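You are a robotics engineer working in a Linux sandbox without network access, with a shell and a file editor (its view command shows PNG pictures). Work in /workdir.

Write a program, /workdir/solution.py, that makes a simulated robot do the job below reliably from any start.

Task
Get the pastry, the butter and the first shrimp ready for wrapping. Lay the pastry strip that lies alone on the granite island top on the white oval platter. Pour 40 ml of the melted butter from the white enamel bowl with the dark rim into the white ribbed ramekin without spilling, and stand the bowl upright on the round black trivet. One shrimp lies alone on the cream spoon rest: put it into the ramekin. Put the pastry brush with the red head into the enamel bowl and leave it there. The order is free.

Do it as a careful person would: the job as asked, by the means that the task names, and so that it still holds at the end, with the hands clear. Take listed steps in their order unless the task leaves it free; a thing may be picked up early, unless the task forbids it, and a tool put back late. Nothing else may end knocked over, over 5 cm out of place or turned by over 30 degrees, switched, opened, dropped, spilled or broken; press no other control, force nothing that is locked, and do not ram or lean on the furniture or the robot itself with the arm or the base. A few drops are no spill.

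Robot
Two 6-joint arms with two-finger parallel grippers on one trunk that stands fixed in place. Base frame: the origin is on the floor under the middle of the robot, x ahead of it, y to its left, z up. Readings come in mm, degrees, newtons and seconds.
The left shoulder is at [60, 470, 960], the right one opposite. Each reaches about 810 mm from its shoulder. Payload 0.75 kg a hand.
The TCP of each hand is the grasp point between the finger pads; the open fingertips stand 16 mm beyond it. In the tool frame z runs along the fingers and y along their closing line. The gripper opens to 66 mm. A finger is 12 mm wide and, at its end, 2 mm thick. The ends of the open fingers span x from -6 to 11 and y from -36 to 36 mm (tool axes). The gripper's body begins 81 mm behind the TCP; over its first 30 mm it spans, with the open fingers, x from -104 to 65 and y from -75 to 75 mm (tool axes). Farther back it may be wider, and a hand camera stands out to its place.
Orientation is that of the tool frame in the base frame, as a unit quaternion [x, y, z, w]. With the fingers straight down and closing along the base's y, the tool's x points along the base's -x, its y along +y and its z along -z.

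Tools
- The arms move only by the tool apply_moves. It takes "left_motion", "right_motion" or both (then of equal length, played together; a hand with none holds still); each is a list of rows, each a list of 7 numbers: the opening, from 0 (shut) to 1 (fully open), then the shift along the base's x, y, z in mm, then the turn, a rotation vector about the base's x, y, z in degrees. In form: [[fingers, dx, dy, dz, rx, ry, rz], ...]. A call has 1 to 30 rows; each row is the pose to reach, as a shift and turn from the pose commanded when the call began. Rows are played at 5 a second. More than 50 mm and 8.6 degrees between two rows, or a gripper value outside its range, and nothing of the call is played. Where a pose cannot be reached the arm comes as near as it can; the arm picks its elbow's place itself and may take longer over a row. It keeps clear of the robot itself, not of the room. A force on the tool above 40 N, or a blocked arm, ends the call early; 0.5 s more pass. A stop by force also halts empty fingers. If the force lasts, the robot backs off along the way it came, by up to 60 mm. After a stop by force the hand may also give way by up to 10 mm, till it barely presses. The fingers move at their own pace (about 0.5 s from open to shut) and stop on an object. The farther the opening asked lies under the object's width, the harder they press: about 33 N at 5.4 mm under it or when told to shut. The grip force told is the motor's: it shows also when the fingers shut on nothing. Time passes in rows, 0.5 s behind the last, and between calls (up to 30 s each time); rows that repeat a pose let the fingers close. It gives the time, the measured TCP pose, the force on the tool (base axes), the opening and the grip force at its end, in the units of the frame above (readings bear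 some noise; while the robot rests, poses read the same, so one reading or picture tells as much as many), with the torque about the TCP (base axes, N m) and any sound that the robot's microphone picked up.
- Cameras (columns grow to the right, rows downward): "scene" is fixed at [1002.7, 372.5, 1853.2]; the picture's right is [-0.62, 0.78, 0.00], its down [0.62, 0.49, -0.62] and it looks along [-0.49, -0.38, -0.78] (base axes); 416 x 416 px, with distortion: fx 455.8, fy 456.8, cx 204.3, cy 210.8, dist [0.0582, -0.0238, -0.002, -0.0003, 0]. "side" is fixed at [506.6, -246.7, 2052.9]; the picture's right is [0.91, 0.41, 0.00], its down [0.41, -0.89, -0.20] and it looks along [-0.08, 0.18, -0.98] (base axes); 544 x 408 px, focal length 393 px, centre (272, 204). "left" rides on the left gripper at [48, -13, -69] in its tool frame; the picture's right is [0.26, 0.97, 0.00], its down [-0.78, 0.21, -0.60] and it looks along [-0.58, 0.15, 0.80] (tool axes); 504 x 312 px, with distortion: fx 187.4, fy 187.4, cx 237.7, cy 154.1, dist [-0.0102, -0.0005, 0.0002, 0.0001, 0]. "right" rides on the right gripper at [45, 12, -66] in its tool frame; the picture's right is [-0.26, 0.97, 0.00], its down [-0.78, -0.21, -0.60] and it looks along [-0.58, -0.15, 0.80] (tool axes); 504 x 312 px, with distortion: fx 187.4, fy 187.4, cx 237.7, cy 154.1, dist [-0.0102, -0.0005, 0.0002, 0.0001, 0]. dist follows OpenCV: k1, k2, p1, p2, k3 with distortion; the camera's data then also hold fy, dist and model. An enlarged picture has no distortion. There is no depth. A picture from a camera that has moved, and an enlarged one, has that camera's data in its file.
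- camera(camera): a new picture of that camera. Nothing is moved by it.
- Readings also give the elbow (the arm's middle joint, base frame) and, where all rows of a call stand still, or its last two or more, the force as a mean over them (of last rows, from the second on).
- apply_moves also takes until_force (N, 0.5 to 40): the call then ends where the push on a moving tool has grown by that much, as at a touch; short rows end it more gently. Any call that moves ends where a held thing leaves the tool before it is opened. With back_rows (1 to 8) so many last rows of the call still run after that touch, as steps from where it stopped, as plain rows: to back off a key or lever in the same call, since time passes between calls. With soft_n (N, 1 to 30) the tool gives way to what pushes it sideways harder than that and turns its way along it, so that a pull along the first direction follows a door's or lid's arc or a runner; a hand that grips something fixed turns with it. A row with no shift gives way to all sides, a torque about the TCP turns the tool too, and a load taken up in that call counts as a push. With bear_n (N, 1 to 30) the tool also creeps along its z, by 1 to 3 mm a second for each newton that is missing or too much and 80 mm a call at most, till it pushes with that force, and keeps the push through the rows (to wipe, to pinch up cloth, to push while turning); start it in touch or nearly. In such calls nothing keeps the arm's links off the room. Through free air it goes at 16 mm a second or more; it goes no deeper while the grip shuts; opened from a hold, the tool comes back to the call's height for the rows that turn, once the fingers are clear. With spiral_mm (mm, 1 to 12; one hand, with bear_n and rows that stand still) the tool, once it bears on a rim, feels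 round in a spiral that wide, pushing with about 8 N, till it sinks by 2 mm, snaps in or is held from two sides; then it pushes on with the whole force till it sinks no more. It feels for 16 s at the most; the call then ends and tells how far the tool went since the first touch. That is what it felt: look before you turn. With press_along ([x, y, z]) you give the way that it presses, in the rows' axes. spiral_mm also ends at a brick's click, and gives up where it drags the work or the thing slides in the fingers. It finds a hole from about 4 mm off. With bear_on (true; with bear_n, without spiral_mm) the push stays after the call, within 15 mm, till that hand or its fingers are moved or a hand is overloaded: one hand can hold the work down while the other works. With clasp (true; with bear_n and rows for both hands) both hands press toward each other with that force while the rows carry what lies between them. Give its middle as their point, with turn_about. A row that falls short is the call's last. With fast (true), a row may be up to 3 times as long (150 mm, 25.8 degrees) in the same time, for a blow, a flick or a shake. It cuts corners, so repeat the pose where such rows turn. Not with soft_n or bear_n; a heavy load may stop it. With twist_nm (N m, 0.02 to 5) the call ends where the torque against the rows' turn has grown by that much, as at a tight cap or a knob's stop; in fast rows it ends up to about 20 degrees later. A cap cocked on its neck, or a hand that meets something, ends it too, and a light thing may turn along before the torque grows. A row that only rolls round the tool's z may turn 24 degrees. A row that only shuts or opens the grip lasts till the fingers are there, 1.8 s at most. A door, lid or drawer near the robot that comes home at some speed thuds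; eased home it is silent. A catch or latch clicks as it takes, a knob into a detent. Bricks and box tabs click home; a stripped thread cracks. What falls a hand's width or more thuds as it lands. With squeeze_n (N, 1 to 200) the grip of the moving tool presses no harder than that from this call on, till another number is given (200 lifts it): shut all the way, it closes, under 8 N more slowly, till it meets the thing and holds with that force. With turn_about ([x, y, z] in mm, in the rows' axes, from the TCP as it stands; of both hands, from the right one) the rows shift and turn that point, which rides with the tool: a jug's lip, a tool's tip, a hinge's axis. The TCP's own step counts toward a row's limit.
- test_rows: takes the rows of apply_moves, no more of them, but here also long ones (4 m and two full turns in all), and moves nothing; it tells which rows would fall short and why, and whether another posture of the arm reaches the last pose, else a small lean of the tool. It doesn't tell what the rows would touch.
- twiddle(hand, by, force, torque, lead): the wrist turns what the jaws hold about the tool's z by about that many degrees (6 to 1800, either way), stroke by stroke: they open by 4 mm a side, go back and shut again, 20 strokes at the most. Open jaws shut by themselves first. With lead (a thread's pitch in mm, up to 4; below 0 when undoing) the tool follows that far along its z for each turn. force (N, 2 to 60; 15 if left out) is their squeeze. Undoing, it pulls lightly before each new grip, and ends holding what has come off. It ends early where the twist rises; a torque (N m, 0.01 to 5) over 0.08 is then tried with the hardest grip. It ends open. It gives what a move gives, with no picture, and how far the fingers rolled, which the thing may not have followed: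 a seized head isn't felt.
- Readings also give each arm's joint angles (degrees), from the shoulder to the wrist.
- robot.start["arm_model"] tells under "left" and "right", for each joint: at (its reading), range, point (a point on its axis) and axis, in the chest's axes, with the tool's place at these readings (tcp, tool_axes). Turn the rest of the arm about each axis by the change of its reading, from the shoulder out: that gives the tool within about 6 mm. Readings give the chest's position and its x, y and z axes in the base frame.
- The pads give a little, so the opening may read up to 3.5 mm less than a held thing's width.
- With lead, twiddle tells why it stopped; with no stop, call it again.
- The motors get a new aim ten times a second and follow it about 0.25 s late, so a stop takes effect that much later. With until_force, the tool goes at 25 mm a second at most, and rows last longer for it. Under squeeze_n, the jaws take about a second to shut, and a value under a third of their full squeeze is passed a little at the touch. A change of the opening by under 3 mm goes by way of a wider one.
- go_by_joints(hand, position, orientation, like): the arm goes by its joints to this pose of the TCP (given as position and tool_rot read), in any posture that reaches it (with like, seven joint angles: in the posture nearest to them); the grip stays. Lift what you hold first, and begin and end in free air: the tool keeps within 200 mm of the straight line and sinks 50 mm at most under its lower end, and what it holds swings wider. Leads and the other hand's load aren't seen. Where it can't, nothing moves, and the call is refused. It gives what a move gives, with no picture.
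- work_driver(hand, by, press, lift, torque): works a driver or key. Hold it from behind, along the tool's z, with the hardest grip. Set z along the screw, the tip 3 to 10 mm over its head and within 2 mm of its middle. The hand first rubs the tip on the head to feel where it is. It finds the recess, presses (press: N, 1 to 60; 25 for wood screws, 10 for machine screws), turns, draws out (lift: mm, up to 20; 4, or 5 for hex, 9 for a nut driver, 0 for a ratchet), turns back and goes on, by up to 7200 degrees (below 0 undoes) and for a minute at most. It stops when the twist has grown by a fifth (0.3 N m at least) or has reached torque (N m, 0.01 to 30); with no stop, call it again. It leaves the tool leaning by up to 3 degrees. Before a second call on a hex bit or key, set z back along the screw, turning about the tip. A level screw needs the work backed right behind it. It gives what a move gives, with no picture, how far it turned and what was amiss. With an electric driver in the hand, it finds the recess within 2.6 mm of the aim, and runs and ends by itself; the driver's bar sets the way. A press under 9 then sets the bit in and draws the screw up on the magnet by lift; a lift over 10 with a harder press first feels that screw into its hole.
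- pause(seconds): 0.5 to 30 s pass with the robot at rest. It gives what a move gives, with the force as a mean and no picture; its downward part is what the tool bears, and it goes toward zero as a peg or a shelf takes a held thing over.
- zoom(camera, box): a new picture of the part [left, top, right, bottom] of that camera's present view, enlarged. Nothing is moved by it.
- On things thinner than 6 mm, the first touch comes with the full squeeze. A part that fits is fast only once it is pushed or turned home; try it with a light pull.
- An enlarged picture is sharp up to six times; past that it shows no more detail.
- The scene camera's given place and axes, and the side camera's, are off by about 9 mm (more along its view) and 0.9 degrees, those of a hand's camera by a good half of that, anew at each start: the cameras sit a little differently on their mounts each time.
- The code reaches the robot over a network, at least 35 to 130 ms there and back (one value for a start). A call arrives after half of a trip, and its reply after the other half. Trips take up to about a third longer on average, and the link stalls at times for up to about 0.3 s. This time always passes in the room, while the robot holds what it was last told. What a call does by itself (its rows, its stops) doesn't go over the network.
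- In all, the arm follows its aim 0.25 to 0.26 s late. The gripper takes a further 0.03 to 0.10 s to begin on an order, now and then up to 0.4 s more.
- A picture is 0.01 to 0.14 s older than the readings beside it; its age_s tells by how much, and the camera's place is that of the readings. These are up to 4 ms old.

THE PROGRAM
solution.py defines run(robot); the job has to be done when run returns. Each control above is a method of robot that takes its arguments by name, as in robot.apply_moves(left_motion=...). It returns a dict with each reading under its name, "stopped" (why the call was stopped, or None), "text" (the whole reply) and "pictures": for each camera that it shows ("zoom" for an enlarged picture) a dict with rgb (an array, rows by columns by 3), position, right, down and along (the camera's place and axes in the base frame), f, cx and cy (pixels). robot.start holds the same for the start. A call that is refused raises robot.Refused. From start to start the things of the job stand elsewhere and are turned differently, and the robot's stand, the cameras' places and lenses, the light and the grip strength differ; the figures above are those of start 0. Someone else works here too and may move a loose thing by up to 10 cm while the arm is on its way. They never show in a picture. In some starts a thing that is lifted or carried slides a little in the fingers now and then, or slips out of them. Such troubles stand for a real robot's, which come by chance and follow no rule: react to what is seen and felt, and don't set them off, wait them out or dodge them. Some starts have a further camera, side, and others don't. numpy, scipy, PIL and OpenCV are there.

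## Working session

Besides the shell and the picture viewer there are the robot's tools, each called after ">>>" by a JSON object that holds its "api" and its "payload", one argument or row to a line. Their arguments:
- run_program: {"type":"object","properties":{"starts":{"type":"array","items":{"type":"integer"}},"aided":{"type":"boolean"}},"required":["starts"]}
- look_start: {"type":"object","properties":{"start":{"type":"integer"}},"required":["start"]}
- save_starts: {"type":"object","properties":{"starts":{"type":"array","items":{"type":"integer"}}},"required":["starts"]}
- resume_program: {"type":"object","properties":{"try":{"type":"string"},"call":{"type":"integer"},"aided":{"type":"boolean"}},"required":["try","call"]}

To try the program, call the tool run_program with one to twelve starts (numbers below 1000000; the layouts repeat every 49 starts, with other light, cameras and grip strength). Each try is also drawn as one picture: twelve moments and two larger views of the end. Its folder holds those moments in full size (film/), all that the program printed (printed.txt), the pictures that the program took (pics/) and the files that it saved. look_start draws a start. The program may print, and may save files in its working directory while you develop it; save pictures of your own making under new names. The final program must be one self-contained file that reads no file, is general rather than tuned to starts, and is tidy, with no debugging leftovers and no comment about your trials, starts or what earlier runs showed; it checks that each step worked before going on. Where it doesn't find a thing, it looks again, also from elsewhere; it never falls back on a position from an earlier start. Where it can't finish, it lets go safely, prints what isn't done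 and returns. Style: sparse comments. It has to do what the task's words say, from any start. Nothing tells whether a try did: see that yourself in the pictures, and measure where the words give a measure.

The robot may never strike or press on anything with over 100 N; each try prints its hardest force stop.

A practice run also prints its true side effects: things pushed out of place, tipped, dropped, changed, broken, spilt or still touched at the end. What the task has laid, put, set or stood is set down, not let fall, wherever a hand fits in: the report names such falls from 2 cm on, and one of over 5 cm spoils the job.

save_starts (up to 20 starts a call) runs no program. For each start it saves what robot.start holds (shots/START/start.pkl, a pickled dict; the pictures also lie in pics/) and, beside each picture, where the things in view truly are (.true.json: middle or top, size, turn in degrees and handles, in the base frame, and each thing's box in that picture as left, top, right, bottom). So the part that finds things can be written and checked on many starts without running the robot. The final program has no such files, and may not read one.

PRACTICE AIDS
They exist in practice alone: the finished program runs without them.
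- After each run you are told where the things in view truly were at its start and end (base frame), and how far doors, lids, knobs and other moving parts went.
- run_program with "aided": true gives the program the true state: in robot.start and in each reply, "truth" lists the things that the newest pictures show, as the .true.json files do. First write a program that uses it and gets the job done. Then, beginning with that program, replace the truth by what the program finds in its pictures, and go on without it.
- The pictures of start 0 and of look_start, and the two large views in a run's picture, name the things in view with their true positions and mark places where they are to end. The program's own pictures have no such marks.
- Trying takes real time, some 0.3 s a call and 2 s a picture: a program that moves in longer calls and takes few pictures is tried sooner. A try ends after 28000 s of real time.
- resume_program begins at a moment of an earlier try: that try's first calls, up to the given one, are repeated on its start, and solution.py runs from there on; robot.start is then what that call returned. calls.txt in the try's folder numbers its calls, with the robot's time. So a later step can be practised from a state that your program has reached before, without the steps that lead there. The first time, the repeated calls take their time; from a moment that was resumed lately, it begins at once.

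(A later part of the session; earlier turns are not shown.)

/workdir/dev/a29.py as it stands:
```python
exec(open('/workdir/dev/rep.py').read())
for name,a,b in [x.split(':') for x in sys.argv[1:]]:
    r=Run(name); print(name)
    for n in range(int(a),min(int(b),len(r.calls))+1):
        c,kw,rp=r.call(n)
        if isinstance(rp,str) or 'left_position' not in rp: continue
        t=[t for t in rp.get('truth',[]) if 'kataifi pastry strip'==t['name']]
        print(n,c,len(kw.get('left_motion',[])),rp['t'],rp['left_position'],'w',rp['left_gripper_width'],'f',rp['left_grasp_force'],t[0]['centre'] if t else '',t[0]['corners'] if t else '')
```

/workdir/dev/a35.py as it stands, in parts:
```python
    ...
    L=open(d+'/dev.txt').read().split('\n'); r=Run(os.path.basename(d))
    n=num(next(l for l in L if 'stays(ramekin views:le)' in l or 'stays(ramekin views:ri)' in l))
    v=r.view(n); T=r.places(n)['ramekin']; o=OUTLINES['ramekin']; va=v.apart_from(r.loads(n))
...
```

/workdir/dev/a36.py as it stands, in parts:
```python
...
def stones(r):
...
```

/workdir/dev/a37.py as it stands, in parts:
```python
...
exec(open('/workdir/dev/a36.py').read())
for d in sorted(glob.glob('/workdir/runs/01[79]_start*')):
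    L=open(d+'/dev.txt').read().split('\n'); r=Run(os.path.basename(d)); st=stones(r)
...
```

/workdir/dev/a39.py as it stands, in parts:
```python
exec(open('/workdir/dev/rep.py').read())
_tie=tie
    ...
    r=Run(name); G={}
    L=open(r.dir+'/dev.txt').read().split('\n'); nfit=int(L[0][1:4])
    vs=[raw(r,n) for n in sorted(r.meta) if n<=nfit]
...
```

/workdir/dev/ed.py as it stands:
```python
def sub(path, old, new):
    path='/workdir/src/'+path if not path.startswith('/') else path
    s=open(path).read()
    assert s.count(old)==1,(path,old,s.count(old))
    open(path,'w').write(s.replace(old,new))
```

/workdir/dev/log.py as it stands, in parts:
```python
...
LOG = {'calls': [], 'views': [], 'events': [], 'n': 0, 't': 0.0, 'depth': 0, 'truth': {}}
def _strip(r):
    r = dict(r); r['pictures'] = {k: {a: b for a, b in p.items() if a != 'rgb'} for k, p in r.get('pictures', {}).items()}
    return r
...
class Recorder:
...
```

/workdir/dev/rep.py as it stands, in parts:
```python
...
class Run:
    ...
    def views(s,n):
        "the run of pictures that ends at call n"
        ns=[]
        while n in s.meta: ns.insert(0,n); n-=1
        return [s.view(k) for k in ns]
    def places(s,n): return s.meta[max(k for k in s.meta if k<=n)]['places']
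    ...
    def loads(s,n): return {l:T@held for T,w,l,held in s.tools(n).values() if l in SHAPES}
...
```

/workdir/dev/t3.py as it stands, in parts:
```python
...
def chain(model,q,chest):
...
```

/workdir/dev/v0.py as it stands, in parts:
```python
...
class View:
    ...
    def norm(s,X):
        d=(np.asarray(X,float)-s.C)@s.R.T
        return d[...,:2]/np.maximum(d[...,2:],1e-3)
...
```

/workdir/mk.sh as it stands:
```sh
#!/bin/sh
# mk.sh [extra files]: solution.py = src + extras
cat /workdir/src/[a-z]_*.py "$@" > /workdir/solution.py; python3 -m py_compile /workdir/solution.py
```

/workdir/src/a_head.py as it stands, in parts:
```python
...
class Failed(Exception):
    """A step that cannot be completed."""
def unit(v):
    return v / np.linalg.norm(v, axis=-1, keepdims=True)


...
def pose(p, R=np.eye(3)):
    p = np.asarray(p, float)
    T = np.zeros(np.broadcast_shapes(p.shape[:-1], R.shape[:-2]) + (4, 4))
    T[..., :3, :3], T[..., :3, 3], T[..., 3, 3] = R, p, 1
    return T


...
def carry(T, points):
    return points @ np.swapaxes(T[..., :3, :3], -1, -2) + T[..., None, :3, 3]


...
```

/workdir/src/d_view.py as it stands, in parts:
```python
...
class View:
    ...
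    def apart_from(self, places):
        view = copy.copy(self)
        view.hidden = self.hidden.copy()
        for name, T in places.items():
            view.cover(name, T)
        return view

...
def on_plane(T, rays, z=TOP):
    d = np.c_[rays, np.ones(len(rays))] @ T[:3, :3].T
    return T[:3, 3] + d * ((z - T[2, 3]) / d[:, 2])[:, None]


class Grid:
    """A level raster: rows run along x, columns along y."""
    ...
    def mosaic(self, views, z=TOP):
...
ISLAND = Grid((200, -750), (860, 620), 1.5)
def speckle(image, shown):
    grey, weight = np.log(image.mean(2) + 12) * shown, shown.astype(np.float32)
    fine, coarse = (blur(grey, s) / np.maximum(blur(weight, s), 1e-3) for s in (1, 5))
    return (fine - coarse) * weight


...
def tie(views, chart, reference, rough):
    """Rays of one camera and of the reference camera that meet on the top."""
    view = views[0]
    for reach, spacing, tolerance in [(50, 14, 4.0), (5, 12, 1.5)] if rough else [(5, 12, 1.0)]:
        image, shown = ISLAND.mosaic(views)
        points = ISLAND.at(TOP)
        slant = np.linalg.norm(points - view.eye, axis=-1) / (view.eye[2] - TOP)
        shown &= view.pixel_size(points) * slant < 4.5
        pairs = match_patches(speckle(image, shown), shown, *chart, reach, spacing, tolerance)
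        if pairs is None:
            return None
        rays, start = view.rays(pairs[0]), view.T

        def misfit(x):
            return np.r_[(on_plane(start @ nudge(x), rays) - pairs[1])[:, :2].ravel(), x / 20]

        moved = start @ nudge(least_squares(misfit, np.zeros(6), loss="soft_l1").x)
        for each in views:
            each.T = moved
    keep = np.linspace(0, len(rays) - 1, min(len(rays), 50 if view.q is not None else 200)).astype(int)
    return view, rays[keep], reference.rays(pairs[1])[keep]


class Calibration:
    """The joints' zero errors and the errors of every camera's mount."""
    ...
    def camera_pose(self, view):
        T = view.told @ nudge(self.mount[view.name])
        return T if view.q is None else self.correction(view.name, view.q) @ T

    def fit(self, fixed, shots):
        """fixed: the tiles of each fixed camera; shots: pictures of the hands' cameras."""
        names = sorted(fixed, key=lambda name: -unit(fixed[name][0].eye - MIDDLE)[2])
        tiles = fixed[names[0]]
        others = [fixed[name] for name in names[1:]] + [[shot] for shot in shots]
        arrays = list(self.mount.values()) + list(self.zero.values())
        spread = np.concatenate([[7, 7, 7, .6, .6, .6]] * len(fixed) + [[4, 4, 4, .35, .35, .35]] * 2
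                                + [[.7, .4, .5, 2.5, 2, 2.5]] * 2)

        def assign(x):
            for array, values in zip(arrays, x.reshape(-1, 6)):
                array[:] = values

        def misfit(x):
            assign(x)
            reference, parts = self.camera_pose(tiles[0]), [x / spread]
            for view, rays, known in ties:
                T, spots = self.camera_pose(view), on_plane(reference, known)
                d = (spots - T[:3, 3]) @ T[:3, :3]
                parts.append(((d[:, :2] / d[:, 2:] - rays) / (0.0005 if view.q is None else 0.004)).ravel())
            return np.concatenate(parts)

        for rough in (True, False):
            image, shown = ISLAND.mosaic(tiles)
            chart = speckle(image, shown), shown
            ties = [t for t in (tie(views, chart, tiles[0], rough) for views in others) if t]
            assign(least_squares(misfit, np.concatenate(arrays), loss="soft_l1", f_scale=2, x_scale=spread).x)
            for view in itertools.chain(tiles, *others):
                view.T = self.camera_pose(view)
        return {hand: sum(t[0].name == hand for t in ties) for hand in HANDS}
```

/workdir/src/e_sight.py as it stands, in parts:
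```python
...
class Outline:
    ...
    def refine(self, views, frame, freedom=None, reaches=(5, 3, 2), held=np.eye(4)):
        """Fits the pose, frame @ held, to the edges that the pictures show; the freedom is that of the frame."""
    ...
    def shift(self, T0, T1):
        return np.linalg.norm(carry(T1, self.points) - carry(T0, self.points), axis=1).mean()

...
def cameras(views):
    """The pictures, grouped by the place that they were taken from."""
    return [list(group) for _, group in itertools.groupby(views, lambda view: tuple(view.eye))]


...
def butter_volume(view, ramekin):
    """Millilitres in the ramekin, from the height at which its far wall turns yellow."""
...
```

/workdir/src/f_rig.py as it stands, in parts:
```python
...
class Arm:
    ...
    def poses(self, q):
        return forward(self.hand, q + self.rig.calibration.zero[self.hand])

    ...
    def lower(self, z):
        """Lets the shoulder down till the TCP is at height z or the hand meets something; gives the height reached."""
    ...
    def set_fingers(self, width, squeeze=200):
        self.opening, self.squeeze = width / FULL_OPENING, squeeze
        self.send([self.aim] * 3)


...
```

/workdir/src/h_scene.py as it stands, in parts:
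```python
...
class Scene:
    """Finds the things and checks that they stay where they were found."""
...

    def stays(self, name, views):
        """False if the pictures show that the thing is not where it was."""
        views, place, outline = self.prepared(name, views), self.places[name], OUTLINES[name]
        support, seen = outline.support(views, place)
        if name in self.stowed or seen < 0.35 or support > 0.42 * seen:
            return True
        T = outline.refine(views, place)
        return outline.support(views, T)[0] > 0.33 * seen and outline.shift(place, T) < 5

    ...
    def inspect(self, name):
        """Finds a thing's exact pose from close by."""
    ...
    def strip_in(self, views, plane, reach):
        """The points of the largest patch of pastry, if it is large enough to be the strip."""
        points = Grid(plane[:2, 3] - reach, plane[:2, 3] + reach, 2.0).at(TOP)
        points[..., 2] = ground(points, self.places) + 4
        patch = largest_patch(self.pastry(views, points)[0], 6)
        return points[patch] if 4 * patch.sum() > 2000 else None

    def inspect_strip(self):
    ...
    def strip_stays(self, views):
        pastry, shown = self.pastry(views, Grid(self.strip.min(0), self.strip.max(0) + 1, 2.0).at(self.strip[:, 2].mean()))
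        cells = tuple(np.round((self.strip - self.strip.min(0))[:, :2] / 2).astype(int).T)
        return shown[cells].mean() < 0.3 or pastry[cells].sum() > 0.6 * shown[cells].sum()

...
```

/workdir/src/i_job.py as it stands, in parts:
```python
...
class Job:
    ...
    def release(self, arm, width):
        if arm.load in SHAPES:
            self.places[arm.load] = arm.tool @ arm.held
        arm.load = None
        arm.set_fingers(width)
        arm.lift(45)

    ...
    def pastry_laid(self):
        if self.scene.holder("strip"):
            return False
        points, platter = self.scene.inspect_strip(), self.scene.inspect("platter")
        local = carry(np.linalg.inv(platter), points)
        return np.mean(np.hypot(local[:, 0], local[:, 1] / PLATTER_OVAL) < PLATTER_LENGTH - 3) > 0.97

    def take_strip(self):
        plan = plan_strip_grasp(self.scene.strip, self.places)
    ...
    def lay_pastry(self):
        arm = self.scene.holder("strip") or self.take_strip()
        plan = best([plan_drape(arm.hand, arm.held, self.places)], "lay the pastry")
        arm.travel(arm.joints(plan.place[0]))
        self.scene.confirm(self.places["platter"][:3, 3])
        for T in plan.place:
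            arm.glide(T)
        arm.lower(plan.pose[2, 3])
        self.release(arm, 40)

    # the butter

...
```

View /tmp/a.png

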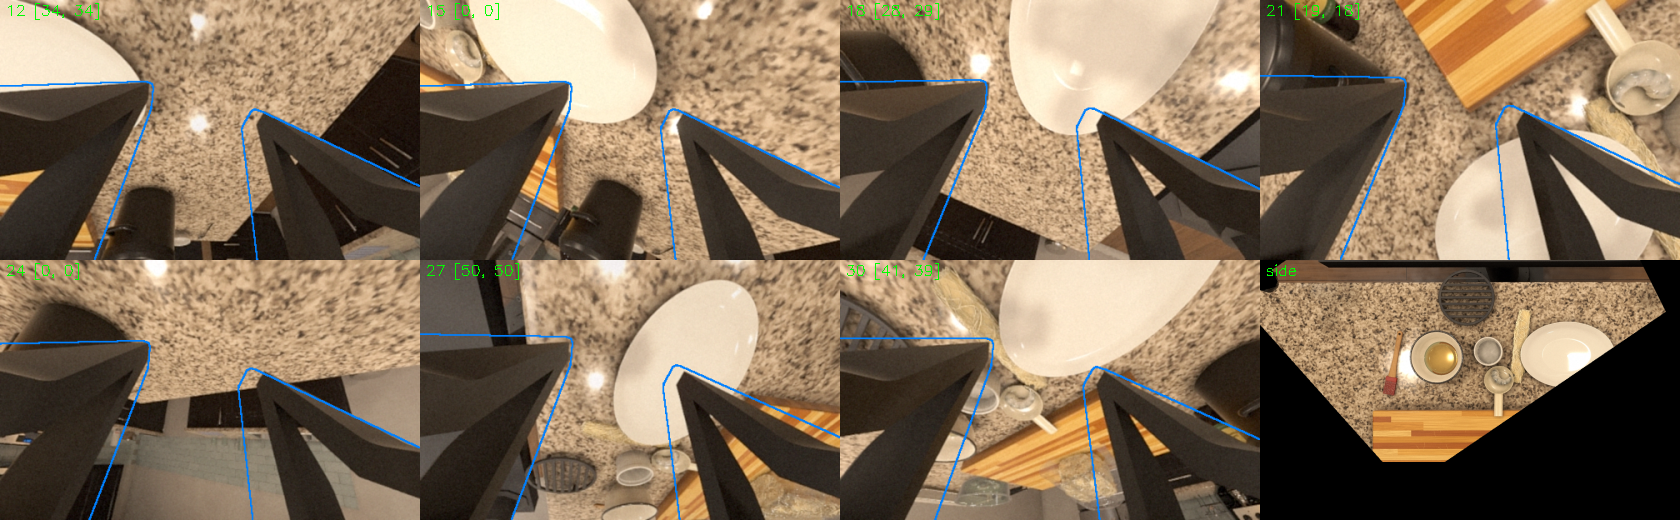

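```bash
cd /workdir/dev && cat ed.py && python3 - <<'E'
from ed import sub
sub('d_view.py','''    return view, rays[keep], reference.rays(pairs[1])[keep]
''','''    return view, rays[keep], reference, reference.rays(pairs[1])[keep]
''')
sub('d_view.py','''        """fixed: the tiles of each fixed camera; shots: pictures of the hands' cameras."""
        names = sorted(fixed, key=lambda name: -unit(fixed[name][0].eye - MIDDLE)[2])
        tiles = fixed[names[0]]
        others = [fixed[name] for name in names[1:]] + [[shot] for shot in shots]
''','''        """Fits them to the fixed cameras' tiles and the hands' shots; gives how many shots of each hand were of use."""
        groups = sorted(fixed.values(), key=lambda tiles: -unit(tiles[0].eye - MIDDLE)[2]) + [[shot] for shot in shots]
''')
sub('d_view.py','''            reference, parts = self.camera_pose(tiles[0]), [x / spread]
            for view, rays, known in ties:
                T, spots = self.camera_pose(view), on_plane(reference, known)
                d = (spots - T[:3, 3]) @ T[:3, :3]
''','''            poses, parts = {views[0]: self.camera_pose(views[0]) for views in groups}, [x / spread]
            for view, rays, reference, known in ties:
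                d = (on_plane(poses[reference], known) - poses[view][:3, 3]) @ poses[view][:3, :3]
''')
sub('d_view.py','''            image, shown = ISLAND.mosaic(tiles)
            chart = speckle(image, shown), shown
            ties = [t for t in (tie(views, chart, tiles[0], rough) for views in others) if t]
''','''            ties = []
            for k, tiles in enumerate(groups[:len(fixed)]):
                image, shown = ISLAND.mosaic(tiles)
                chart = speckle(image, shown), shown
                ties += filter(None, (tie(views, chart, tiles[0], rough) for views in groups[k + 1:]))
''')
sub('d_view.py','''            for view in itertools.chain(tiles, *others):
                view.T = self.camera_pose(view)
        return {hand: sum(t[0].name == hand for t in ties) for hand in HANDS}''','''            for view in itertools.chain(*groups):
                view.T = self.camera_pose(view)
        return {hand: len({view for view, *_ in ties if view.name == hand}) for hand in HANDS}''')
E
cat > a40.py <<'E'
exec(open('/workdir/dev/rep.py').read())
def num(l): return int(l[1:l.index(']')].split()[0])
def raw(r,n):
    v=r.view(n); v.T=v.told; return v
np.set_printoptions(precision=1)
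o=OUTLINES['ramekin']
for d in sorted(glob.glob('/workdir/runs/01[79]_start*'))[int(sys.argv[1])::2]:
    r=Run(os.path.basename(d)); L=open(r.dir+'/dev.txt').read().split('\n'); nfit=max(num(l) for l in L if ' fit(' in l)
    n2=num(next(l for l in L if 'stays(ramekin views:le)' in l)); ns=[num(l) for l in L if 'inspect(ramekin)' in l and num(l)<n2]
    T0=r.places(n2)['ramekin']; true=np.round(T0[:2,3]/50)*50; line=os.path.basename(d)[2:].ljust(12)
    for mode in ('old','both','scene'):
        c=None
        if mode!='old':
            vs=[raw(r,n) for n in sorted(r.meta) if n<=nfit]
            fixed={k:[v for v in vs if v.name==k] for k in (('scene','side') if mode=='both' else ('scene',))}
            c=Calibration(list(fixed)); t=time.process_time(); k=c.fit(fixed,[v for v in vs if v.name in HANDS]); line+=f" | {k['left']}{k['right']} {time.process_time()-t:.0f}s"
        def at(n,name):
            vs=[v for v in r.views(n) if v.name==name]
            if c:
                for v in vs: v.T=c.camera_pose(v)
            return o.refine([v.apart_from(r.loads(n)) for v in vs],T0,None,(10,6,3,2))[:2,3]
        a,b,m=at(ns[0],'right'),at(ns[-1],'left'),at(n2,'left')
        line+=f" abs{np.linalg.norm(a-true):4.1f} lr{np.linalg.norm(b-a):4.1f} m{np.linalg.norm(m-b):4.1f}"
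    print(line,flush=True)
E
(python3 a40.py 0 > /tmp/o0.txt 2>&1 & python3 a40.py 1 > /tmp/o1.txt 2>&1; wait); cat /tmp/o0.txt /tmp/o1.txt
```

```text
def sub(path, old, new):
    path='/workdir/src/'+path if not path.startswith('/') else path
    s=open(path).read()
    assert s.count(old)==1,(path,old,s.count(old))
    open(path,'w').write(s.replace(old,new))
7_start0     abs 4.7 lr 0.3 m 0.6 | 77 15s abs 4.6 lr 0.4 m 0.6 | 77 7s abs 4.5 lr 0.7 m 0.6
7_start10    abs 2.0 lr 1.9 m 1.3 | 77 16s abs 2.3 lr 1.8 m 1.4 | 77 8s abs 2.4 lr 2.1 m 1.3
7_start12    abs 3.0 lr 0.6 m 0.8 | 77 16s abs 3.3 lr 0.7 m 0.7 | 77 7s abs 3.6 lr 1.0 m 0.8
7_start18    abs 4.0 lr 1.4 m 0.8 | 77 13s abs 4.0 lr 1.5 m 1.6 | 56 6s abs 3.3 lr 1.3 m 3.3
7_start24    abs 3.9 lr 0.1 m 0.5 | 77 18s abs 3.9 lr 0.1 m 0.5 | 77 8s abs 3.9 lr 0.3 m 0.6
7_start38    abs 4.4 lr 0.5 m 2.2 | 77 15s abs 4.6 lr 0.4 m 2.4 | 67 6s abs 4.7 lr 0.6 m 2.5
9_start1002  abs 4.3 lr 1.8 m 1.0 | 77 18s abs 4.4 lr 1.7 m 1.2 | 77 7s abs 4.3 lr 1.8 m 1.2
9_start1006  abs 9.6 lr 0.1 m 0.6 | 77 14s abs 8.3 lr 1.9 m 1.0 | 77 8s abs 8.4 lr 2.2 m 1.4
9_start1008  abs 2.3 lr 2.0 m 1.6 | 77 17s abs 2.3 lr 2.0 m 1.5 | 77 11s abs 2.4 lr 2.1 m 1.5
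9_start1011  abs 4.3 lr 0.3 m 0.3 | 77 15s abs 4.4 lr 0.2 m 0.3 | 77 8s abs 4.7 lr 0.3 m 0.4
9_start1013  abs 3.5 lr 0.7 m 0.3 | 77 19s abs 3.4 lr 0.6 m 0.3 | 77 9s abs 3.4 lr 0.6 m 0.2
9_start1015  abs 2.4 lr 0.4 m 0.4 | 77 17s abs 2.6 lr 0.4 m 0.6 | 77 7s abs 2.3 lr 0.3 m 0.6
7_start1     abs 4.8 lr 1.5 m 0.2 | 76 13s abs 4.7 lr 1.3 m 0.2 | 76 6s abs 4.4 lr 0.9 m 0.2
7_start11    abs 3.8 lr 1.8 m 0.2 | 77 16s abs 3.6 lr 1.9 m 0.2 | 77 8s abs 3.7 lr 2.0 m 0.2
7_start15    abs 6.2 lr 0.8 m 0.5 | 77 17s abs 6.2 lr 0.7 m 0.5 | 77 7s abs 6.1 lr 0.5 m 0.5
7_start20    abs 3.2 lr 1.3 m 1.1 | 77 16s abs 3.2 lr 1.3 m 1.3 | 77 10s abs 3.4 lr 1.1 m 1.4
7_start3     abs 4.8 lr 0.2 m 0.8 | 77 15s abs 5.1 lr 0.2 m 0.8 | 77 7s abs 5.4 lr 0.3 m 0.8
7_start4     abs 3.2 lr 0.8 m 1.6 | 77 15s abs 3.1 lr 0.8 m 1.8 | 77 7s abs 2.8 lr 0.5 m 1.9
9_start1003  abs 4.7 lr 1.5 m 2.1 | 77 17s abs 4.8 lr 1.7 m 2.2 | 77 8s abs 4.8 lr 2.2 m 1.8
9_start1007  abs 1.7 lr 2.4 m 7.2 | 77 14s abs 1.4 lr 1.5 m 3.0 | 76 7s abs 1.4 lr 1.4 m 2.1
9_start1009  abs 2.3 lr 0.4 m 0.7 | 77 19s abs 2.4 lr 0.4 m 0.6 | 77 9s abs 2.5 lr 0.5 m 0.4
9_start1012  abs 3.4 lr 1.3 m 0.3 | 77 16s abs 3.7 lr 1.2 m 0.4 | 77 7s abs 3.9 lr 1.4 m 0.4
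9_start1014  abs 9.6 lr 0.6 m 1.2 | 77 16s abs 9.8 lr 0.5 m 1.2 | 77 7s abs 9.9 lr 0.5 m 1.1
9_start1016  abs 3.4 lr 1.0 m 0.5 | 77 14s abs 3.6 lr 0.9 m 0.6 | 67 6s abs 4.0 lr 0.8 m 1.8
```

```bash
cd /workdir/dev && sed -n '/^class Calibration/,$p' ../src/d_view.py && grep -n "strip_stays\|\.stays(" ../src/*.py
```

```text
class Calibration:
    """The joints' zero errors and the errors of every camera's mount."""

    def __init__(self, fixed):
        self.mount = {name: np.zeros(6) for name in (*fixed, *HANDS)}
        self.zero = {hand: np.zeros(6) for hand in HANDS}

    def correction(self, hand, q):
        """Turns a pose as read at the joint angles q into the true one."""
        return forward(hand, q + self.zero[hand]) @ np.linalg.inv(forward(hand, q))

    def camera_pose(self, view):
        T = view.told @ nudge(self.mount[view.name])
        return T if view.q is None else self.correction(view.name, view.q) @ T

    def fit(self, fixed, shots):
        """Fits them to the fixed cameras' tiles and the hands' shots; gives how many shots of each hand were of use."""
        groups = sorted(fixed.values(), key=lambda tiles: -unit(tiles[0].eye - MIDDLE)[2]) + [[shot] for shot in shots]
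        arrays = list(self.mount.values()) + list(self.zero.values())
        spread = np.concatenate([[7, 7, 7, .6, .6, .6]] * len(fixed) + [[4, 4, 4, .35, .35, .35]] * 2
                                + [[.7, .4, .5, 2.5, 2, 2.5]] * 2)

        def assign(x):
            for array, values in zip(arrays, x.reshape(-1, 6)):
                array[:] = values

        def misfit(x):
            assign(x)
            poses, parts = {views[0]: self.camera_pose(views[0]) for views in groups}, [x / spread]
            for view, rays, reference, known in ties:
                d = (on_plane(poses[reference], known) - poses[view][:3, 3]) @ poses[view][:3, :3]
                parts.append(((d[:, :2] / d[:, 2:] - rays) / (0.0005 if view.q is None else 0.004)).ravel())
            return np.concatenate(parts)

        for rough in (True, False):
            ties = []
            for k, tiles in enumerate(groups[:len(fixed)]):
                image, shown = ISLAND.mosaic(tiles)
                chart = speckle(image, shown), shown
                ties += filter(None, (tie(views, chart, tiles[0], rough) for views in groups[k + 1:]))
            assign(least_squares(misfit, np.concatenate(arrays), loss="soft_l1", f_scale=2, x_scale=spread).x)
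            for view in itertools.chain(*groups):
                view.T = self.camera_pose(view)
        return {hand: len({view for view, *_ in ties if view.name == hand}) for hand in HANDS}
../src/h_scene.py:111:            if not (name in self.places and self.stays(name, views)):
../src/h_scene.py:168:    def strip_stays(self, views):
../src/h_scene.py:178:                if not self.stays(name, views):
../src/h_scene.py:181:            if not self.strip_stays(views):
../src/i_job.py:113:        if not view or not self.scene.stays("ramekin", [view]):
```

```bash
cd /workdir/dev && python3 - <<'E'
from ed import sub
sub('h_scene.py','''    def strip_stays(self, views):
        pastry, shown = self.pastry(views, Grid(self.strip.min(0), self.strip.max(0) + 1, 2.0).at(self.strip[:, 2].mean()))
        cells = tuple(np.round((self.strip - self.strip.min(0))[:, :2] / 2).astype(int).T)
        return shown[cells].mean() < 0.3 or pastry[cells].sum() > 0.6 * shown[cells].sum()
''','''    def strip_stays(self, views):
        """False if the pictures do not agree that the pastry lies where it was found."""
        points = Grid(self.strip.min(0), self.strip.max(0) + 1, 2.0).at(self.strip[:, 2].mean())
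        rows, columns = np.round((self.strip - self.strip.min(0))[:, :2] / 2).astype(int).T
        pastry, shown = np.sum([self.pastry([view], points) for view in views], 0)[:, rows, columns].mean(1)
        return shown < 0.3 or pastry > 0.6 * shown
''')
sub('h_scene.py','''    def stays(self, name, views):''','''    def stays(self, name, views, play=5):''')
sub('h_scene.py','''outline.shift(place, T) < 5''','''outline.shift(place, T) < play''')
sub('i_job.py','''        if not view or not self.scene.stays("ramekin", [view]):
            raise Failed("the ramekin has moved")
        ramekin = OUTLINES["ramekin"].refine([view.apart_from(self.rig.loads())], ramekin, [2, 2, 0, 0, 0, 0])
''','''        if not view or not self.scene.stays("ramekin", [view], 12):
            raise Failed("the ramekin has moved")
        ramekin = OUTLINES["ramekin"].refine([view.apart_from(self.rig.loads())], ramekin, [4, 4, 0, 0, 0, 0], (8, 5, 3, 2))
''')
sub('i_job.py','''        local = carry(np.linalg.inv(platter), points)
        return np.mean(np.hypot(local[:, 0], local[:, 1] / PLATTER_OVAL) < PLATTER_LENGTH - 3) > 0.97
''','''        local = carry(np.linalg.inv(platter), points)
        inside = np.hypot(local[:, 0], local[:, 1] / PLATTER_OVAL) < PLATTER_LENGTH - 3
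        return inside.mean() > 0.97 and self.scene.strip_stays(self.rig.views(points.mean(0), 150))
''')
sub('i_job.py','''        arm.lower(plan.pose[2, 3])
        self.release(arm, 40)
''','''        arm.lower(plan.pose[2, 3])
        arm.set_fingers(0)  # pushes the pastry out, which may else stay on a fingertip
        self.release(arm, 40)
''')
E
cat > a41.py <<'E'
__name__='x'
exec(open('/workdir/dev/a36.py').read())
def agree(self,views):
    points = Grid(self.strip.min(0), self.strip.max(0) + 1, 2.0).at(self.strip[:, 2].mean())
    rows, columns = np.round((self.strip - self.strip.min(0))[:, :2] / 2).astype(int).T
    pastry, shown = np.sum([self.pastry([view], points) for view in views], 0)[:, rows, columns].mean(1)
    return f'{pastry/max(shown,1e-3):.2f}'
for d in sorted(glob.glob('/workdir/runs/01[79]_start*')):
    L=open(d+'/dev.txt').read().split('\n'); r=Run(os.path.basename(d)); st=stones(r); out=[]; sc=Scene.__new__(Scene); sc.stone=st
    for l in L:
        if not l.startswith('['): continue
        n=num(l)
        if 'inspect_strip()' in l:
            sc.places=r.places(n); c=np.array([float(x) for x in l.split('@[')[1].split(']')[0].split()]); sc.strip=sc.strip_in(r.views(n),pose(c),170)
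        elif 'strip_stays' in l or 'pastry_laid() -> True' in l:
            vs=r.views(n); out.append(('L' if 'laid' in l else 's' if 'True' in l else 'MOVED')+agree(sc,vs)+'/'+agree(sc,[v for v in vs if v.name!='side']))
    o=OUTLINES['ramekin']; dv=[]
    for l in L:
        if 'stays(ramekin views:le)' in l:
            n=num(l); v=r.view(n); va=[v.apart_from(r.loads(n))]; T=r.places(n)['ramekin']
            dv.append(butter_volume(v,o.refine(va,T,[4,4,0,0,0,0],(8,5,3,2)))-butter_volume(v,o.refine(va,T,[2,2,0,0,0,0])))
    print(os.path.basename(d)[2:],' '.join(out),'| dv %.1f'%max(map(abs,dv)))
E
python3 a41.py
```

```text
7_start0 s0.86/0.86 s0.87/0.86 L0.88/0.89 | dv 0.5
7_start1 s0.90/0.91 s0.89/0.88 MOVED0.13/0.13 s0.40/0.40 s0.40/0.43 s0.84/0.86 s0.84/0.86 s0.93/0.93 s0.92/0.93 L0.89/0.90 | dv 0.0
7_start10 s0.91/0.92 s0.90/0.90 L0.88/0.89 | dv 0.0
7_start11 s0.90/0.91 s0.90/0.90 L0.86/0.88 | dv 0.0
7_start12 s0.78/0.78 s0.76/0.76 L0.84/0.87 | dv 0.0
7_start15 s0.83/0.83 s0.84/0.83 L0.88/0.90 | dv 0.0
7_start18 s0.89/0.89 s0.87/0.88 L0.91/0.91 | dv 0.5
7_start20 s0.76/0.74 s0.71/0.68 L0.89/0.90 | dv 0.0
7_start24 s0.88/0.89 s0.89/0.91 s0.84/0.84 s0.85/0.84 L0.91/0.92 | dv 0.0
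7_start3 s0.86/0.87 s0.85/0.85 L0.83/0.85 | dv 0.0
7_start38 s0.74/0.72 s0.71/0.67 L0.88/0.90 | dv 0.5
7_start4 s0.90/0.90 s0.90/0.90 L0.88/0.89 | dv 0.5
9_start1002 s0.85/0.86 s0.86/0.87 L0.78/0.78 | dv 0.5
9_start1003 s0.85/0.85 s0.84/0.83 L0.85/0.87 | dv 0.0
9_start1006 s0.85/0.83 s0.81/0.79 L0.84/0.84 | dv 0.0
9_start1007 s0.88/0.88 s0.88/0.88 L0.88/0.88 | dv 0.0
9_start1008 s0.85/0.85 s0.85/0.85 L0.88/0.89 | dv 0.0
9_start1009 s0.83/0.83 s0.81/0.80 L0.86/0.88 | dv 0.5
9_start1011 s0.89/0.89 s0.87/0.88 L0.86/0.88 | dv 0.0
9_start1012 s0.78/0.78 s0.76/0.76 MOVED0.20/0.19 L0.36/0.44 | dv 0.0
9_start1013 s0.79/0.79 s0.78/0.77 L0.83/0.85 | dv 0.0
9_start1014 s0.84/0.86 s0.85/0.87 L0.80/0.81 | dv 0.0
9_start1015 s0.89/0.90 s0.90/0.91 L0.85/0.85 | dv 0.0
9_start1016 s0.87/0.87 s0.86/0.85 L0.91/0.92 | dv 0.0
```

```bash
cd /workdir/dev && python3 - <<'E'
from ed import sub
sub('h_scene.py','pastry > 0.6 * shown','pastry > 0.55 * shown')
E
sed -i 's/extra=lambda r, s, n, v: f"{_fmt(LOG\[.sup.\]\[1\])}/extra=lambda r, s, n, v, *a: f"{_fmt(LOG['"'"'sup'"'"'][1])}/' log.py && grep -n "'stays'" log.py | cut -c1-150
cat > noside.py <<'E'

_init = Recorder.__init__
def _hide(s, robot):
    _init(s, robot); s.start = dict(robot.start, pictures={k: v for k, v in robot.start['pictures'].items() if k != 'side'}); LOG['start'] = _strip(s.start)
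Recorder.__init__ = _hide
E
timeout 550 python3 dry.py 0 | tail -2; cd .. && ./mk.sh dev/log.py
```

```text
80:    trace_fn(Scene, 'stays', extra=lambda r, s, n, v, *a: f"{_fmt(LOG['sup'][1])} shift {OUTLINES[n].shift(LOG['sup'][0], s.places[n]):.1f}")
t 756.1000000000008 calls 559 fails [] ml 38.9
756.1000000000008 559
```

>>> {"api": "run_program", "payload": {
  "starts": [1007,1012],
  "aided": true
}}

```text
start 1007: the program ran to its end; ended at 523 s after 461 calls; force stops 0; side effects: none; picture: runs/026_start1007/film.png
truly, at the start (base frame, mm): kataifi pastry strip middle [478.0, 101.0, 919.0]; serving platter middle [510.0, 250.0, 928.0], turned -90.0 degrees; white enamel bowl middle [520.0, -153.0, 953.0], turned 170.0 degrees; ramekin middle [500.0, 0.0, 937.0], turned -90.0 degrees; trivet middle [325.0, -72.0, 923.0], turned -90.0 degrees; peeled shrimp middle [584.0, 33.0, 932.0]; pastry brush middle [535.0, -307.0, 920.0], turned -11.0 degrees; cream spoon rest middle [624.0, 32.0, 941.0], turned -90.0 degrees
truly, at the end (base frame, mm): kataifi pastry strip middle [505.0, 254.0, 927.0]; serving platter middle [510.0, 250.0, 928.0], turned -90.0 degrees; white enamel bowl middle [326.0, -71.0, 971.0], turned 165.0 degrees; ramekin middle [499.0, 0.0, 937.0], turned -90.0 degrees; trivet middle [325.0, -72.0, 923.0], turned -90.0 degrees; peeled shrimp middle [505.0, -6.0, 930.0]; pastry brush middle [328.0, -17.0, 1000.0], turned -92.0 degrees; lemon middle [640.0, -660.0, 942.0], turned -60.0 degrees; garlic bulb middle [630.0, -760.0, 940.0], turned -90.0 degrees
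t 523.1 calls 461 fails [] ml 40.1

start 1012: the program ran to its end; ended at 831 s after 724 calls; force stops 0; side effects: none; picture: runs/026_start1012/film.png
truly, at the start (base frame, mm): kataifi pastry strip middle [478.0, 51.0, 919.0]; serving platter middle [510.0, 200.0, 928.0], turned -90.0 degrees; white enamel bowl middle [490.0, -200.0, 953.0], turned -90.0 degrees; ramekin middle [500.0, -50.0, 937.0], turned -90.0 degrees; trivet middle [336.0, -114.0, 923.0], turned 7.0 degrees; peeled shrimp middle [584.0, -17.0, 932.0]; pastry brush middle [362.0, -387.0, 920.0], turned -130.0 degrees; cream spoon rest middle [624.0, -18.0, 941.0], turned -90.0 degrees
truly, at the end (base frame, mm): kataifi pastry strip middle [537.0, 161.0, 930.0]; serving platter middle [511.0, 202.0, 928.0], turned -97.0 degrees; white enamel bowl middle [339.0, -112.0, 971.0], turned -80.0 degrees; ramekin middle [487.0, -77.0, 937.0], turned -93.0 degrees; trivet middle [336.0, -114.0, 923.0], turned 7.0 degrees; peeled shrimp middle [491.0, -72.0, 930.0]; pastry brush middle [341.0, -59.0, 1000.0], turned -86.0 degrees; lemon middle [640.0, -710.0, 942.0], turned -60.0 degrees; garlic bulb middle [630.0, -810.0, 940.0], turned -90.0 degrees
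Not done: lay the pastry on the platter (the pastry has moved).
t 831.4 calls 724 fails ['141 approach: the pastry has moved', '176 approach: the pastry has moved', '211 approach: the pastry has moved', '242 approach: the pastry has moved', '272 approach: the pastry has moved', '626 approach: the brush has moved'] ml 38.7
```

```bash
cd /workdir/dev && grep -v "stays(\|point_camera\|search(" ../runs/026_start1012/dev.txt | cut -c1-200 | head -62; python3 a29.py 026_start1012:88:126 | cut -c1-100
```

```text
[ 31  22.2]  fit({..} views:le,ri,le,ri,le,ri,le,ri,le,ri,le,ri,le,ri) -> {..} {'left': 7, 'right': 7} 13s
[ 35  39.0]  find_board(<<run_path>.View object at 0x7f6d277a7c20> [5.  0.2 0.3]) -> <[ 688. -272.  914.] x0 z0/0>  
[ 36  39.0]  find_board(<<run_path>.View object at 0x7f6d277a7c20> [4.9 0.2 0.3]) -> <[ 684. -404.  914.] x0 z0/0>  
[ 61  77.8]  inspect_strip() -> pts2427@[471.6  49.7 918.3]  
[ 66  81.8]  inspect(platter) -> <[509.2 203.9 914. ] x90 z0/0> (0.88, 1.00) TRUE [510.0, 200.0, 928.0] -90.0 0 
[ 66  81.8]  pastry_laid() -> False  
[ 66  81.8]  > lay_pastry()
[ 66  81.8]    > take(strip Plan(-4.6 left <[394.5  61.4 935.4] x171 z177/-9> | <[467.9  49.5 918. ] x-9 z0/0>) 12.00)
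[ 67  84.1]      set_fingers(left 60) -> None <[ 479.9  223.9 1071.3] x-136 z170/-22> w60.1 q[-32.  20.  62.   3.  88. -74.] e[ 0.2 -0.3 -0.7  0.1  0.1  0.1] F[-11.5, 6.5, -4.5] 
[ 80  96.6]      approach(left <[394.5  61.4 935.4] x171 z177/-9>) -> None err [ 0.1  0.6 -0.7] <[395.   61.6 959.8] x171 z175/-27> w60.1 q[-52.  33.  61.   3.  80. -42.] e[ 0.2 -0.5 -0.   0.1 -0.4 -0
[ 90 106.2]      lower(left 923.45) -> 931.90 <[395.6  62.4 931.9] x171 z177/1> w60.1 q[-52.  36.  61.   3.  80. -42.] e[ 0.1 -1.6 -0.1  0.1 -0.1 -0.1] F[3.0, -3.0, -1.1] 
[ 91 108.5]      set_fingers(left 3 200) -> None <[395.3  62.2 931.7] x171 z177/-3> w3.3 q[-52.  36.  62.   3.  80. -42.] e[ 0.1 -1.5 -0.4  0.2  0.2  0. ] F[13.1, -16.3, 4.9] 
[ 91 108.5]    < take -> left  
[108 140.2]    lower(left 940.45) -> 939.81 <[508.4 279.2 939.8] x90 z177/-92> w3.3 q[-23.  27.  75.  -2.  76.  69.] e[ 0.  -1.3 -0.4 -0.   0.2 -0.1] F[11.0, -5.5, 3.2] 
[109 141.5]    set_fingers(left 0) -> None <[507.6 278.6 941.7] x90 z177/-87> w0.2 q[-23.  27.  75.  -2.  76.  69.] e[ 0.2 -1.1 -0.4 -0.3  0.1  0. ] F[5.2, -2.4, 0.5] 
[110 142.9]    set_fingers(left 40) -> None <[507.5 278.9 941.7] x90 z177/-87> w40.0 q[-23.  27.  75.  -2.  76.  69.] e[ 0.2 -1.1 -0.4 -0.3  0.  -0.1] F[-5.9, 2.0, -1.8] 
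[127 151.6]  inspect_strip() -> pts3112@[505.6 174.1 925.4]  
[133 155.4]  inspect(platter) -> <[510.4 206.3 914. ] x-97 z0/0> (0.76, 1.00) TRUE [511.0, 202.0, 928.0] -97.0 0 
[133 155.4]  pastry_laid() -> False  
[133 155.4]  > lay_pastry()
[133 155.4]    > take(strip Plan(-3.7 left <[382.4  31.5 935.5] x31 z168/31> | <[452.4  73.8 918. ] x31 z0/0>) 12.00)
[134 158.2]      set_fingers(left 60) -> None <[ 461.2  171.9 1058.1] x65 z154/25> w60.1 q[-47.  21.  65.  26.  84.  73.] e[ 0.1 -0.7  0.1  0.2 -0.5 -0.2] F[-11.8, 11.8, -7.2] 
[141 163.5]      FAILED in approach the pastry has moved
[141 163.5]  > recover()
[162 184.0]  inspect_strip() -> pts1727@[489.2 300.7 930. ]  
[167 187.8]  inspect(platter) -> <[510.7 206.2 914. ] x-97 z0/0> (0.77, 1.00) TRUE [511.0, 202.0, 928.0] -97.0 0 
[167 187.8]  pastry_laid() -> False  
[167 187.8]  > lay_pastry()
[167 187.8]    > take(strip Plan(-2.4 left <[565.8 326.  962.5] x17 z168/17> | <[503.8 292.9 938.2] x-153 z0/0>) 12.00)
[168 190.1]      set_fingers(left 60) -> None <[ 493.3  255.5 1064.9] x-152 z164/-71> w60.1 q[-22.  17.  67. -11.  84. -49.] e[-0.  -0.1 -0.6 -0.   0.2 -0. ] F[-1.1, -0.8, 2.9] 
[176 205.0]      FAILED in approach the pastry has moved
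[176 205.0]  > recover()
[197 227.0]  inspect_strip() -> pts769@[477.7 414.4 918. ]  
[202 231.2]  inspect(platter) -> <[510.9 206.3 914. ] x-97 z0/0> (0.86, 1.00) TRUE [511.0, 202.0, 928.0] -97.0 0 
[202 231.2]  pastry_laid() -> False  
[202 231.2]  > lay_pastry()
[202 231.2]    > take(strip Plan(-4.6 left <[478.  412.4 935. ] x-125 z180/55> | <[519.9 472.7 918. ] x55 z0/0>) 12.00)
[203 233.8]      set_fingers(left 60) -> None <[ 508.1  256.4 1066.7] x-167 z164/-85> w60.1 q[-21.  23.  58. -13.  91. -34.] e[ 0.2 -0.5 -0.4 -0.2 -0.1  0.1] F[-6.4, 2.0, 0.3] 
[211 245.4]      FAILED in approach the pastry has moved
[211 245.4]  > recover()
[233 264.6]  inspect_strip() -> pts2117@[531.4 538.4 918. ]  
[238 268.9]  inspect(platter) -> <[510.8 206.1 914. ] x-97 z0/0> (0.84, 1.00) TRUE [511.0, 202.0, 928.0] -97.0 0 
[238 268.9]  pastry_laid() -> False  
[238 268.9]  > lay_pastry()
[238 268.9]    > take(strip Plan(-3.5 left <[613.5 557.5 936.5] x-155 z168/25> | <[545.6 525.3 918. ] x-155 z0/0>) 12.00)
[239 271.8]      set_fingers(left 60) -> None <[ 505.1  258.1 1065.8] x-167 z164/-88> w60.1 q[-20.  23.  58. -14.  91. -34.] e[-0.2 -0.4  0.2 -0.1 -0.4 -0.3] F[-2.5, -0.8, 3.8] 
[242 275.8]      FAILED in approach the pastry has moved
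[242 275.8]  > recover()
[263 289.3]  inspect_strip() -> pts1478@[540.3 646.2 918. ]  
[268 294.1]  inspect(platter) -> <[510.8 206.1 914. ] x-97 z0/0> (0.83, 1.00) TRUE [511.0, 202.0, 928.0] -97.0 0 
[268 294.1]  pastry_laid() -> False  
[268 294.1]  > lay_pastry()
[268 294.1]    > take(strip Plan(-3.5 left <[603.6 683.5 935.4] x38 z159/38> | <[550.4 641.2 918. ] x-142 z0/0>) 12.00)
[269 296.9]      set_fingers(left 60) -> None <[ 509.   270.4 1060.3] x-154 z159/-95> w60.1 q[-16.  24.  60. -20.  91. -45.] e[-0.2 -0.5 -0.4 -0.3 -0.1 -0.1] F[-21.8, 5.5, -10.3] 
[272 303.3]      FAILED in approach the pastry has moved
[272 303.3]  > recover()
[292 319.5]  inspect_strip() -> pts1446@[488.6 735.8 918. ]  
[297 324.8]  inspect(platter) -> <[510.9 205.9 914. ] x-97 z0/0> (0.79, 0.93) TRUE [511.0, 202.0, 928.0] -97.0 0 
[297 324.8]  pastry_laid() -> False  
[297 324.8]  > pour_butter()
[302 330.4]    inspect(trivet) -> <[ 337.3 -110.9  914. ] x0 z0/0> (0.59, 1.00) TRUE [336.0, -114.0, 923.0] 7.0 0 
[307 334.9]    inspect(ramekin) -> <[500.6 -46.1 914. ] x0 z0/0> (0.98, 1.00) TRUE [500.0, -50.0, 937.0] -90.0 0 
026_start1012
88 apply_moves 2 104.5 [395.1, 56.1, 932.2] w 59.4 f 0.1 [478.0, 51.0, 919.0] [[585.0, 52.0, 916.0],
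89 apply_moves 2 105.5 [395.0, 56.3, 932.3] w 59.8 f 0.0 [478.0, 51.0, 919.0] [[585.0, 52.0, 916.0],
90 apply_moves 1 106.2 [395.0, 56.5, 932.5] w 60.1 f 0.2 [478.0, 51.0, 919.0] [[585.0, 52.0, 916.0],
91 apply_moves 3 108.5 [394.6, 56.3, 932.3] w 3.3 f 1.9 [477.0, 48.0, 920.0] [[585.0, 53.0, 916.0], 
92 apply_moves 21 113.2 [378.3, 80.9, 1133.9] w 3.3 f 1.5 [420.0, 69.0, 1056.0] [[450.0, 74.0, 961.0
93 apply_moves 30 119.8 [474.4, 130.3, 1189.7] w 3.3 f 2.3 [488.0, 95.0, 1109.0] [[510.0, 76.0, 1013
97 apply_moves 9 122.3 [486.4, 121.9, 1150.7] w 3.3 f 2.0 [499.0, 86.0, 1068.0] [[520.0, 64.0, 971.0
98 apply_moves 12 125.3 [492.8, 170.5, 1109.6] w 3.3 f 2.1 [504.0, 134.0, 1029.0] [[526.0, 107.0, 94
99 apply_moves 11 128.1 [501.7, 208.0, 1070.1] w 3.3 f 1.9 [510.0, 168.0, 996.0] [[525.0, 109.0, 921
100 apply_moves 9 130.4 [508.8, 234.2, 1028.5] w 3.3 f 2.0 [513.0, 187.0, 966.0] [[525.0, 108.0, 923
101 apply_moves 8 132.6 [509.9, 254.1, 988.6] w 3.3 f 1.9 [513.0, 196.0, 944.0] [[526.0, 106.0, 923.
102 apply_moves 7 134.5 [511.6, 272.8, 957.1] w 3.3 f 1.8 [513.0, 204.0, 931.0] [[526.0, 106.0, 923.
103 apply_moves 2 135.4 [511.1, 273.3, 953.8] w 3.3 f 1.9 [513.0, 204.0, 930.0] [[526.0, 106.0, 923.
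104 apply_moves 2 136.4 [510.9, 273.5, 948.4] w 3.3 f 2.2 [513.0, 204.0, 928.0] [[526.0, 106.0, 923.
105 apply_moves 2 137.3 [510.6, 273.8, 946.4] w 3.3 f 2.1 [512.0, 204.0, 928.0] [[526.0, 106.0, 923.
106 apply_moves 2 138.3 [510.3, 273.9, 942.9] w 3.3 f 2.1 [512.0, 204.0, 927.0] [[526.0, 106.0, 924.
107 apply_moves 2 139.2 [510.3, 274.2, 939.9] w 3.3 f 1.6 [512.0, 203.0, 926.0] [[527.0, 104.0, 925.
108 apply_moves 1 140.2 [510.6, 274.5, 939.9] w 3.3 f 2.4 [512.0, 203.0, 926.0] [[528.0, 104.0, 925.
109 apply_moves 3 141.5 [509.8, 273.9, 941.8] w 0.2 f 30.7 [511.0, 201.0, 927.0] [[520.0, 99.0, 926.
110 apply_moves 3 142.9 [509.7, 274.2, 941.8] w 40.0 f 0.0 [524.0, 199.0, 927.0] [[529.0, 299.0, 924
111 apply_moves 7 144.8 [508.9, 274.3, 982.6] w 40.3 f 0.0 [525.0, 201.0, 947.0] [[533.0, 297.0, 965
122 apply_moves 14 150.3 [463.8, 173.5, 1107.4] w 40.3 f 0.1 [482.0, 131.0, 1032.0] [[511.0, 105.0, 
123 apply_moves 4 151.6 [464.7, 173.7, 1108.7] w 66.0 f 0.0 [490.0, 125.0, 1035.0] [[507.0, 99.0, 94
```

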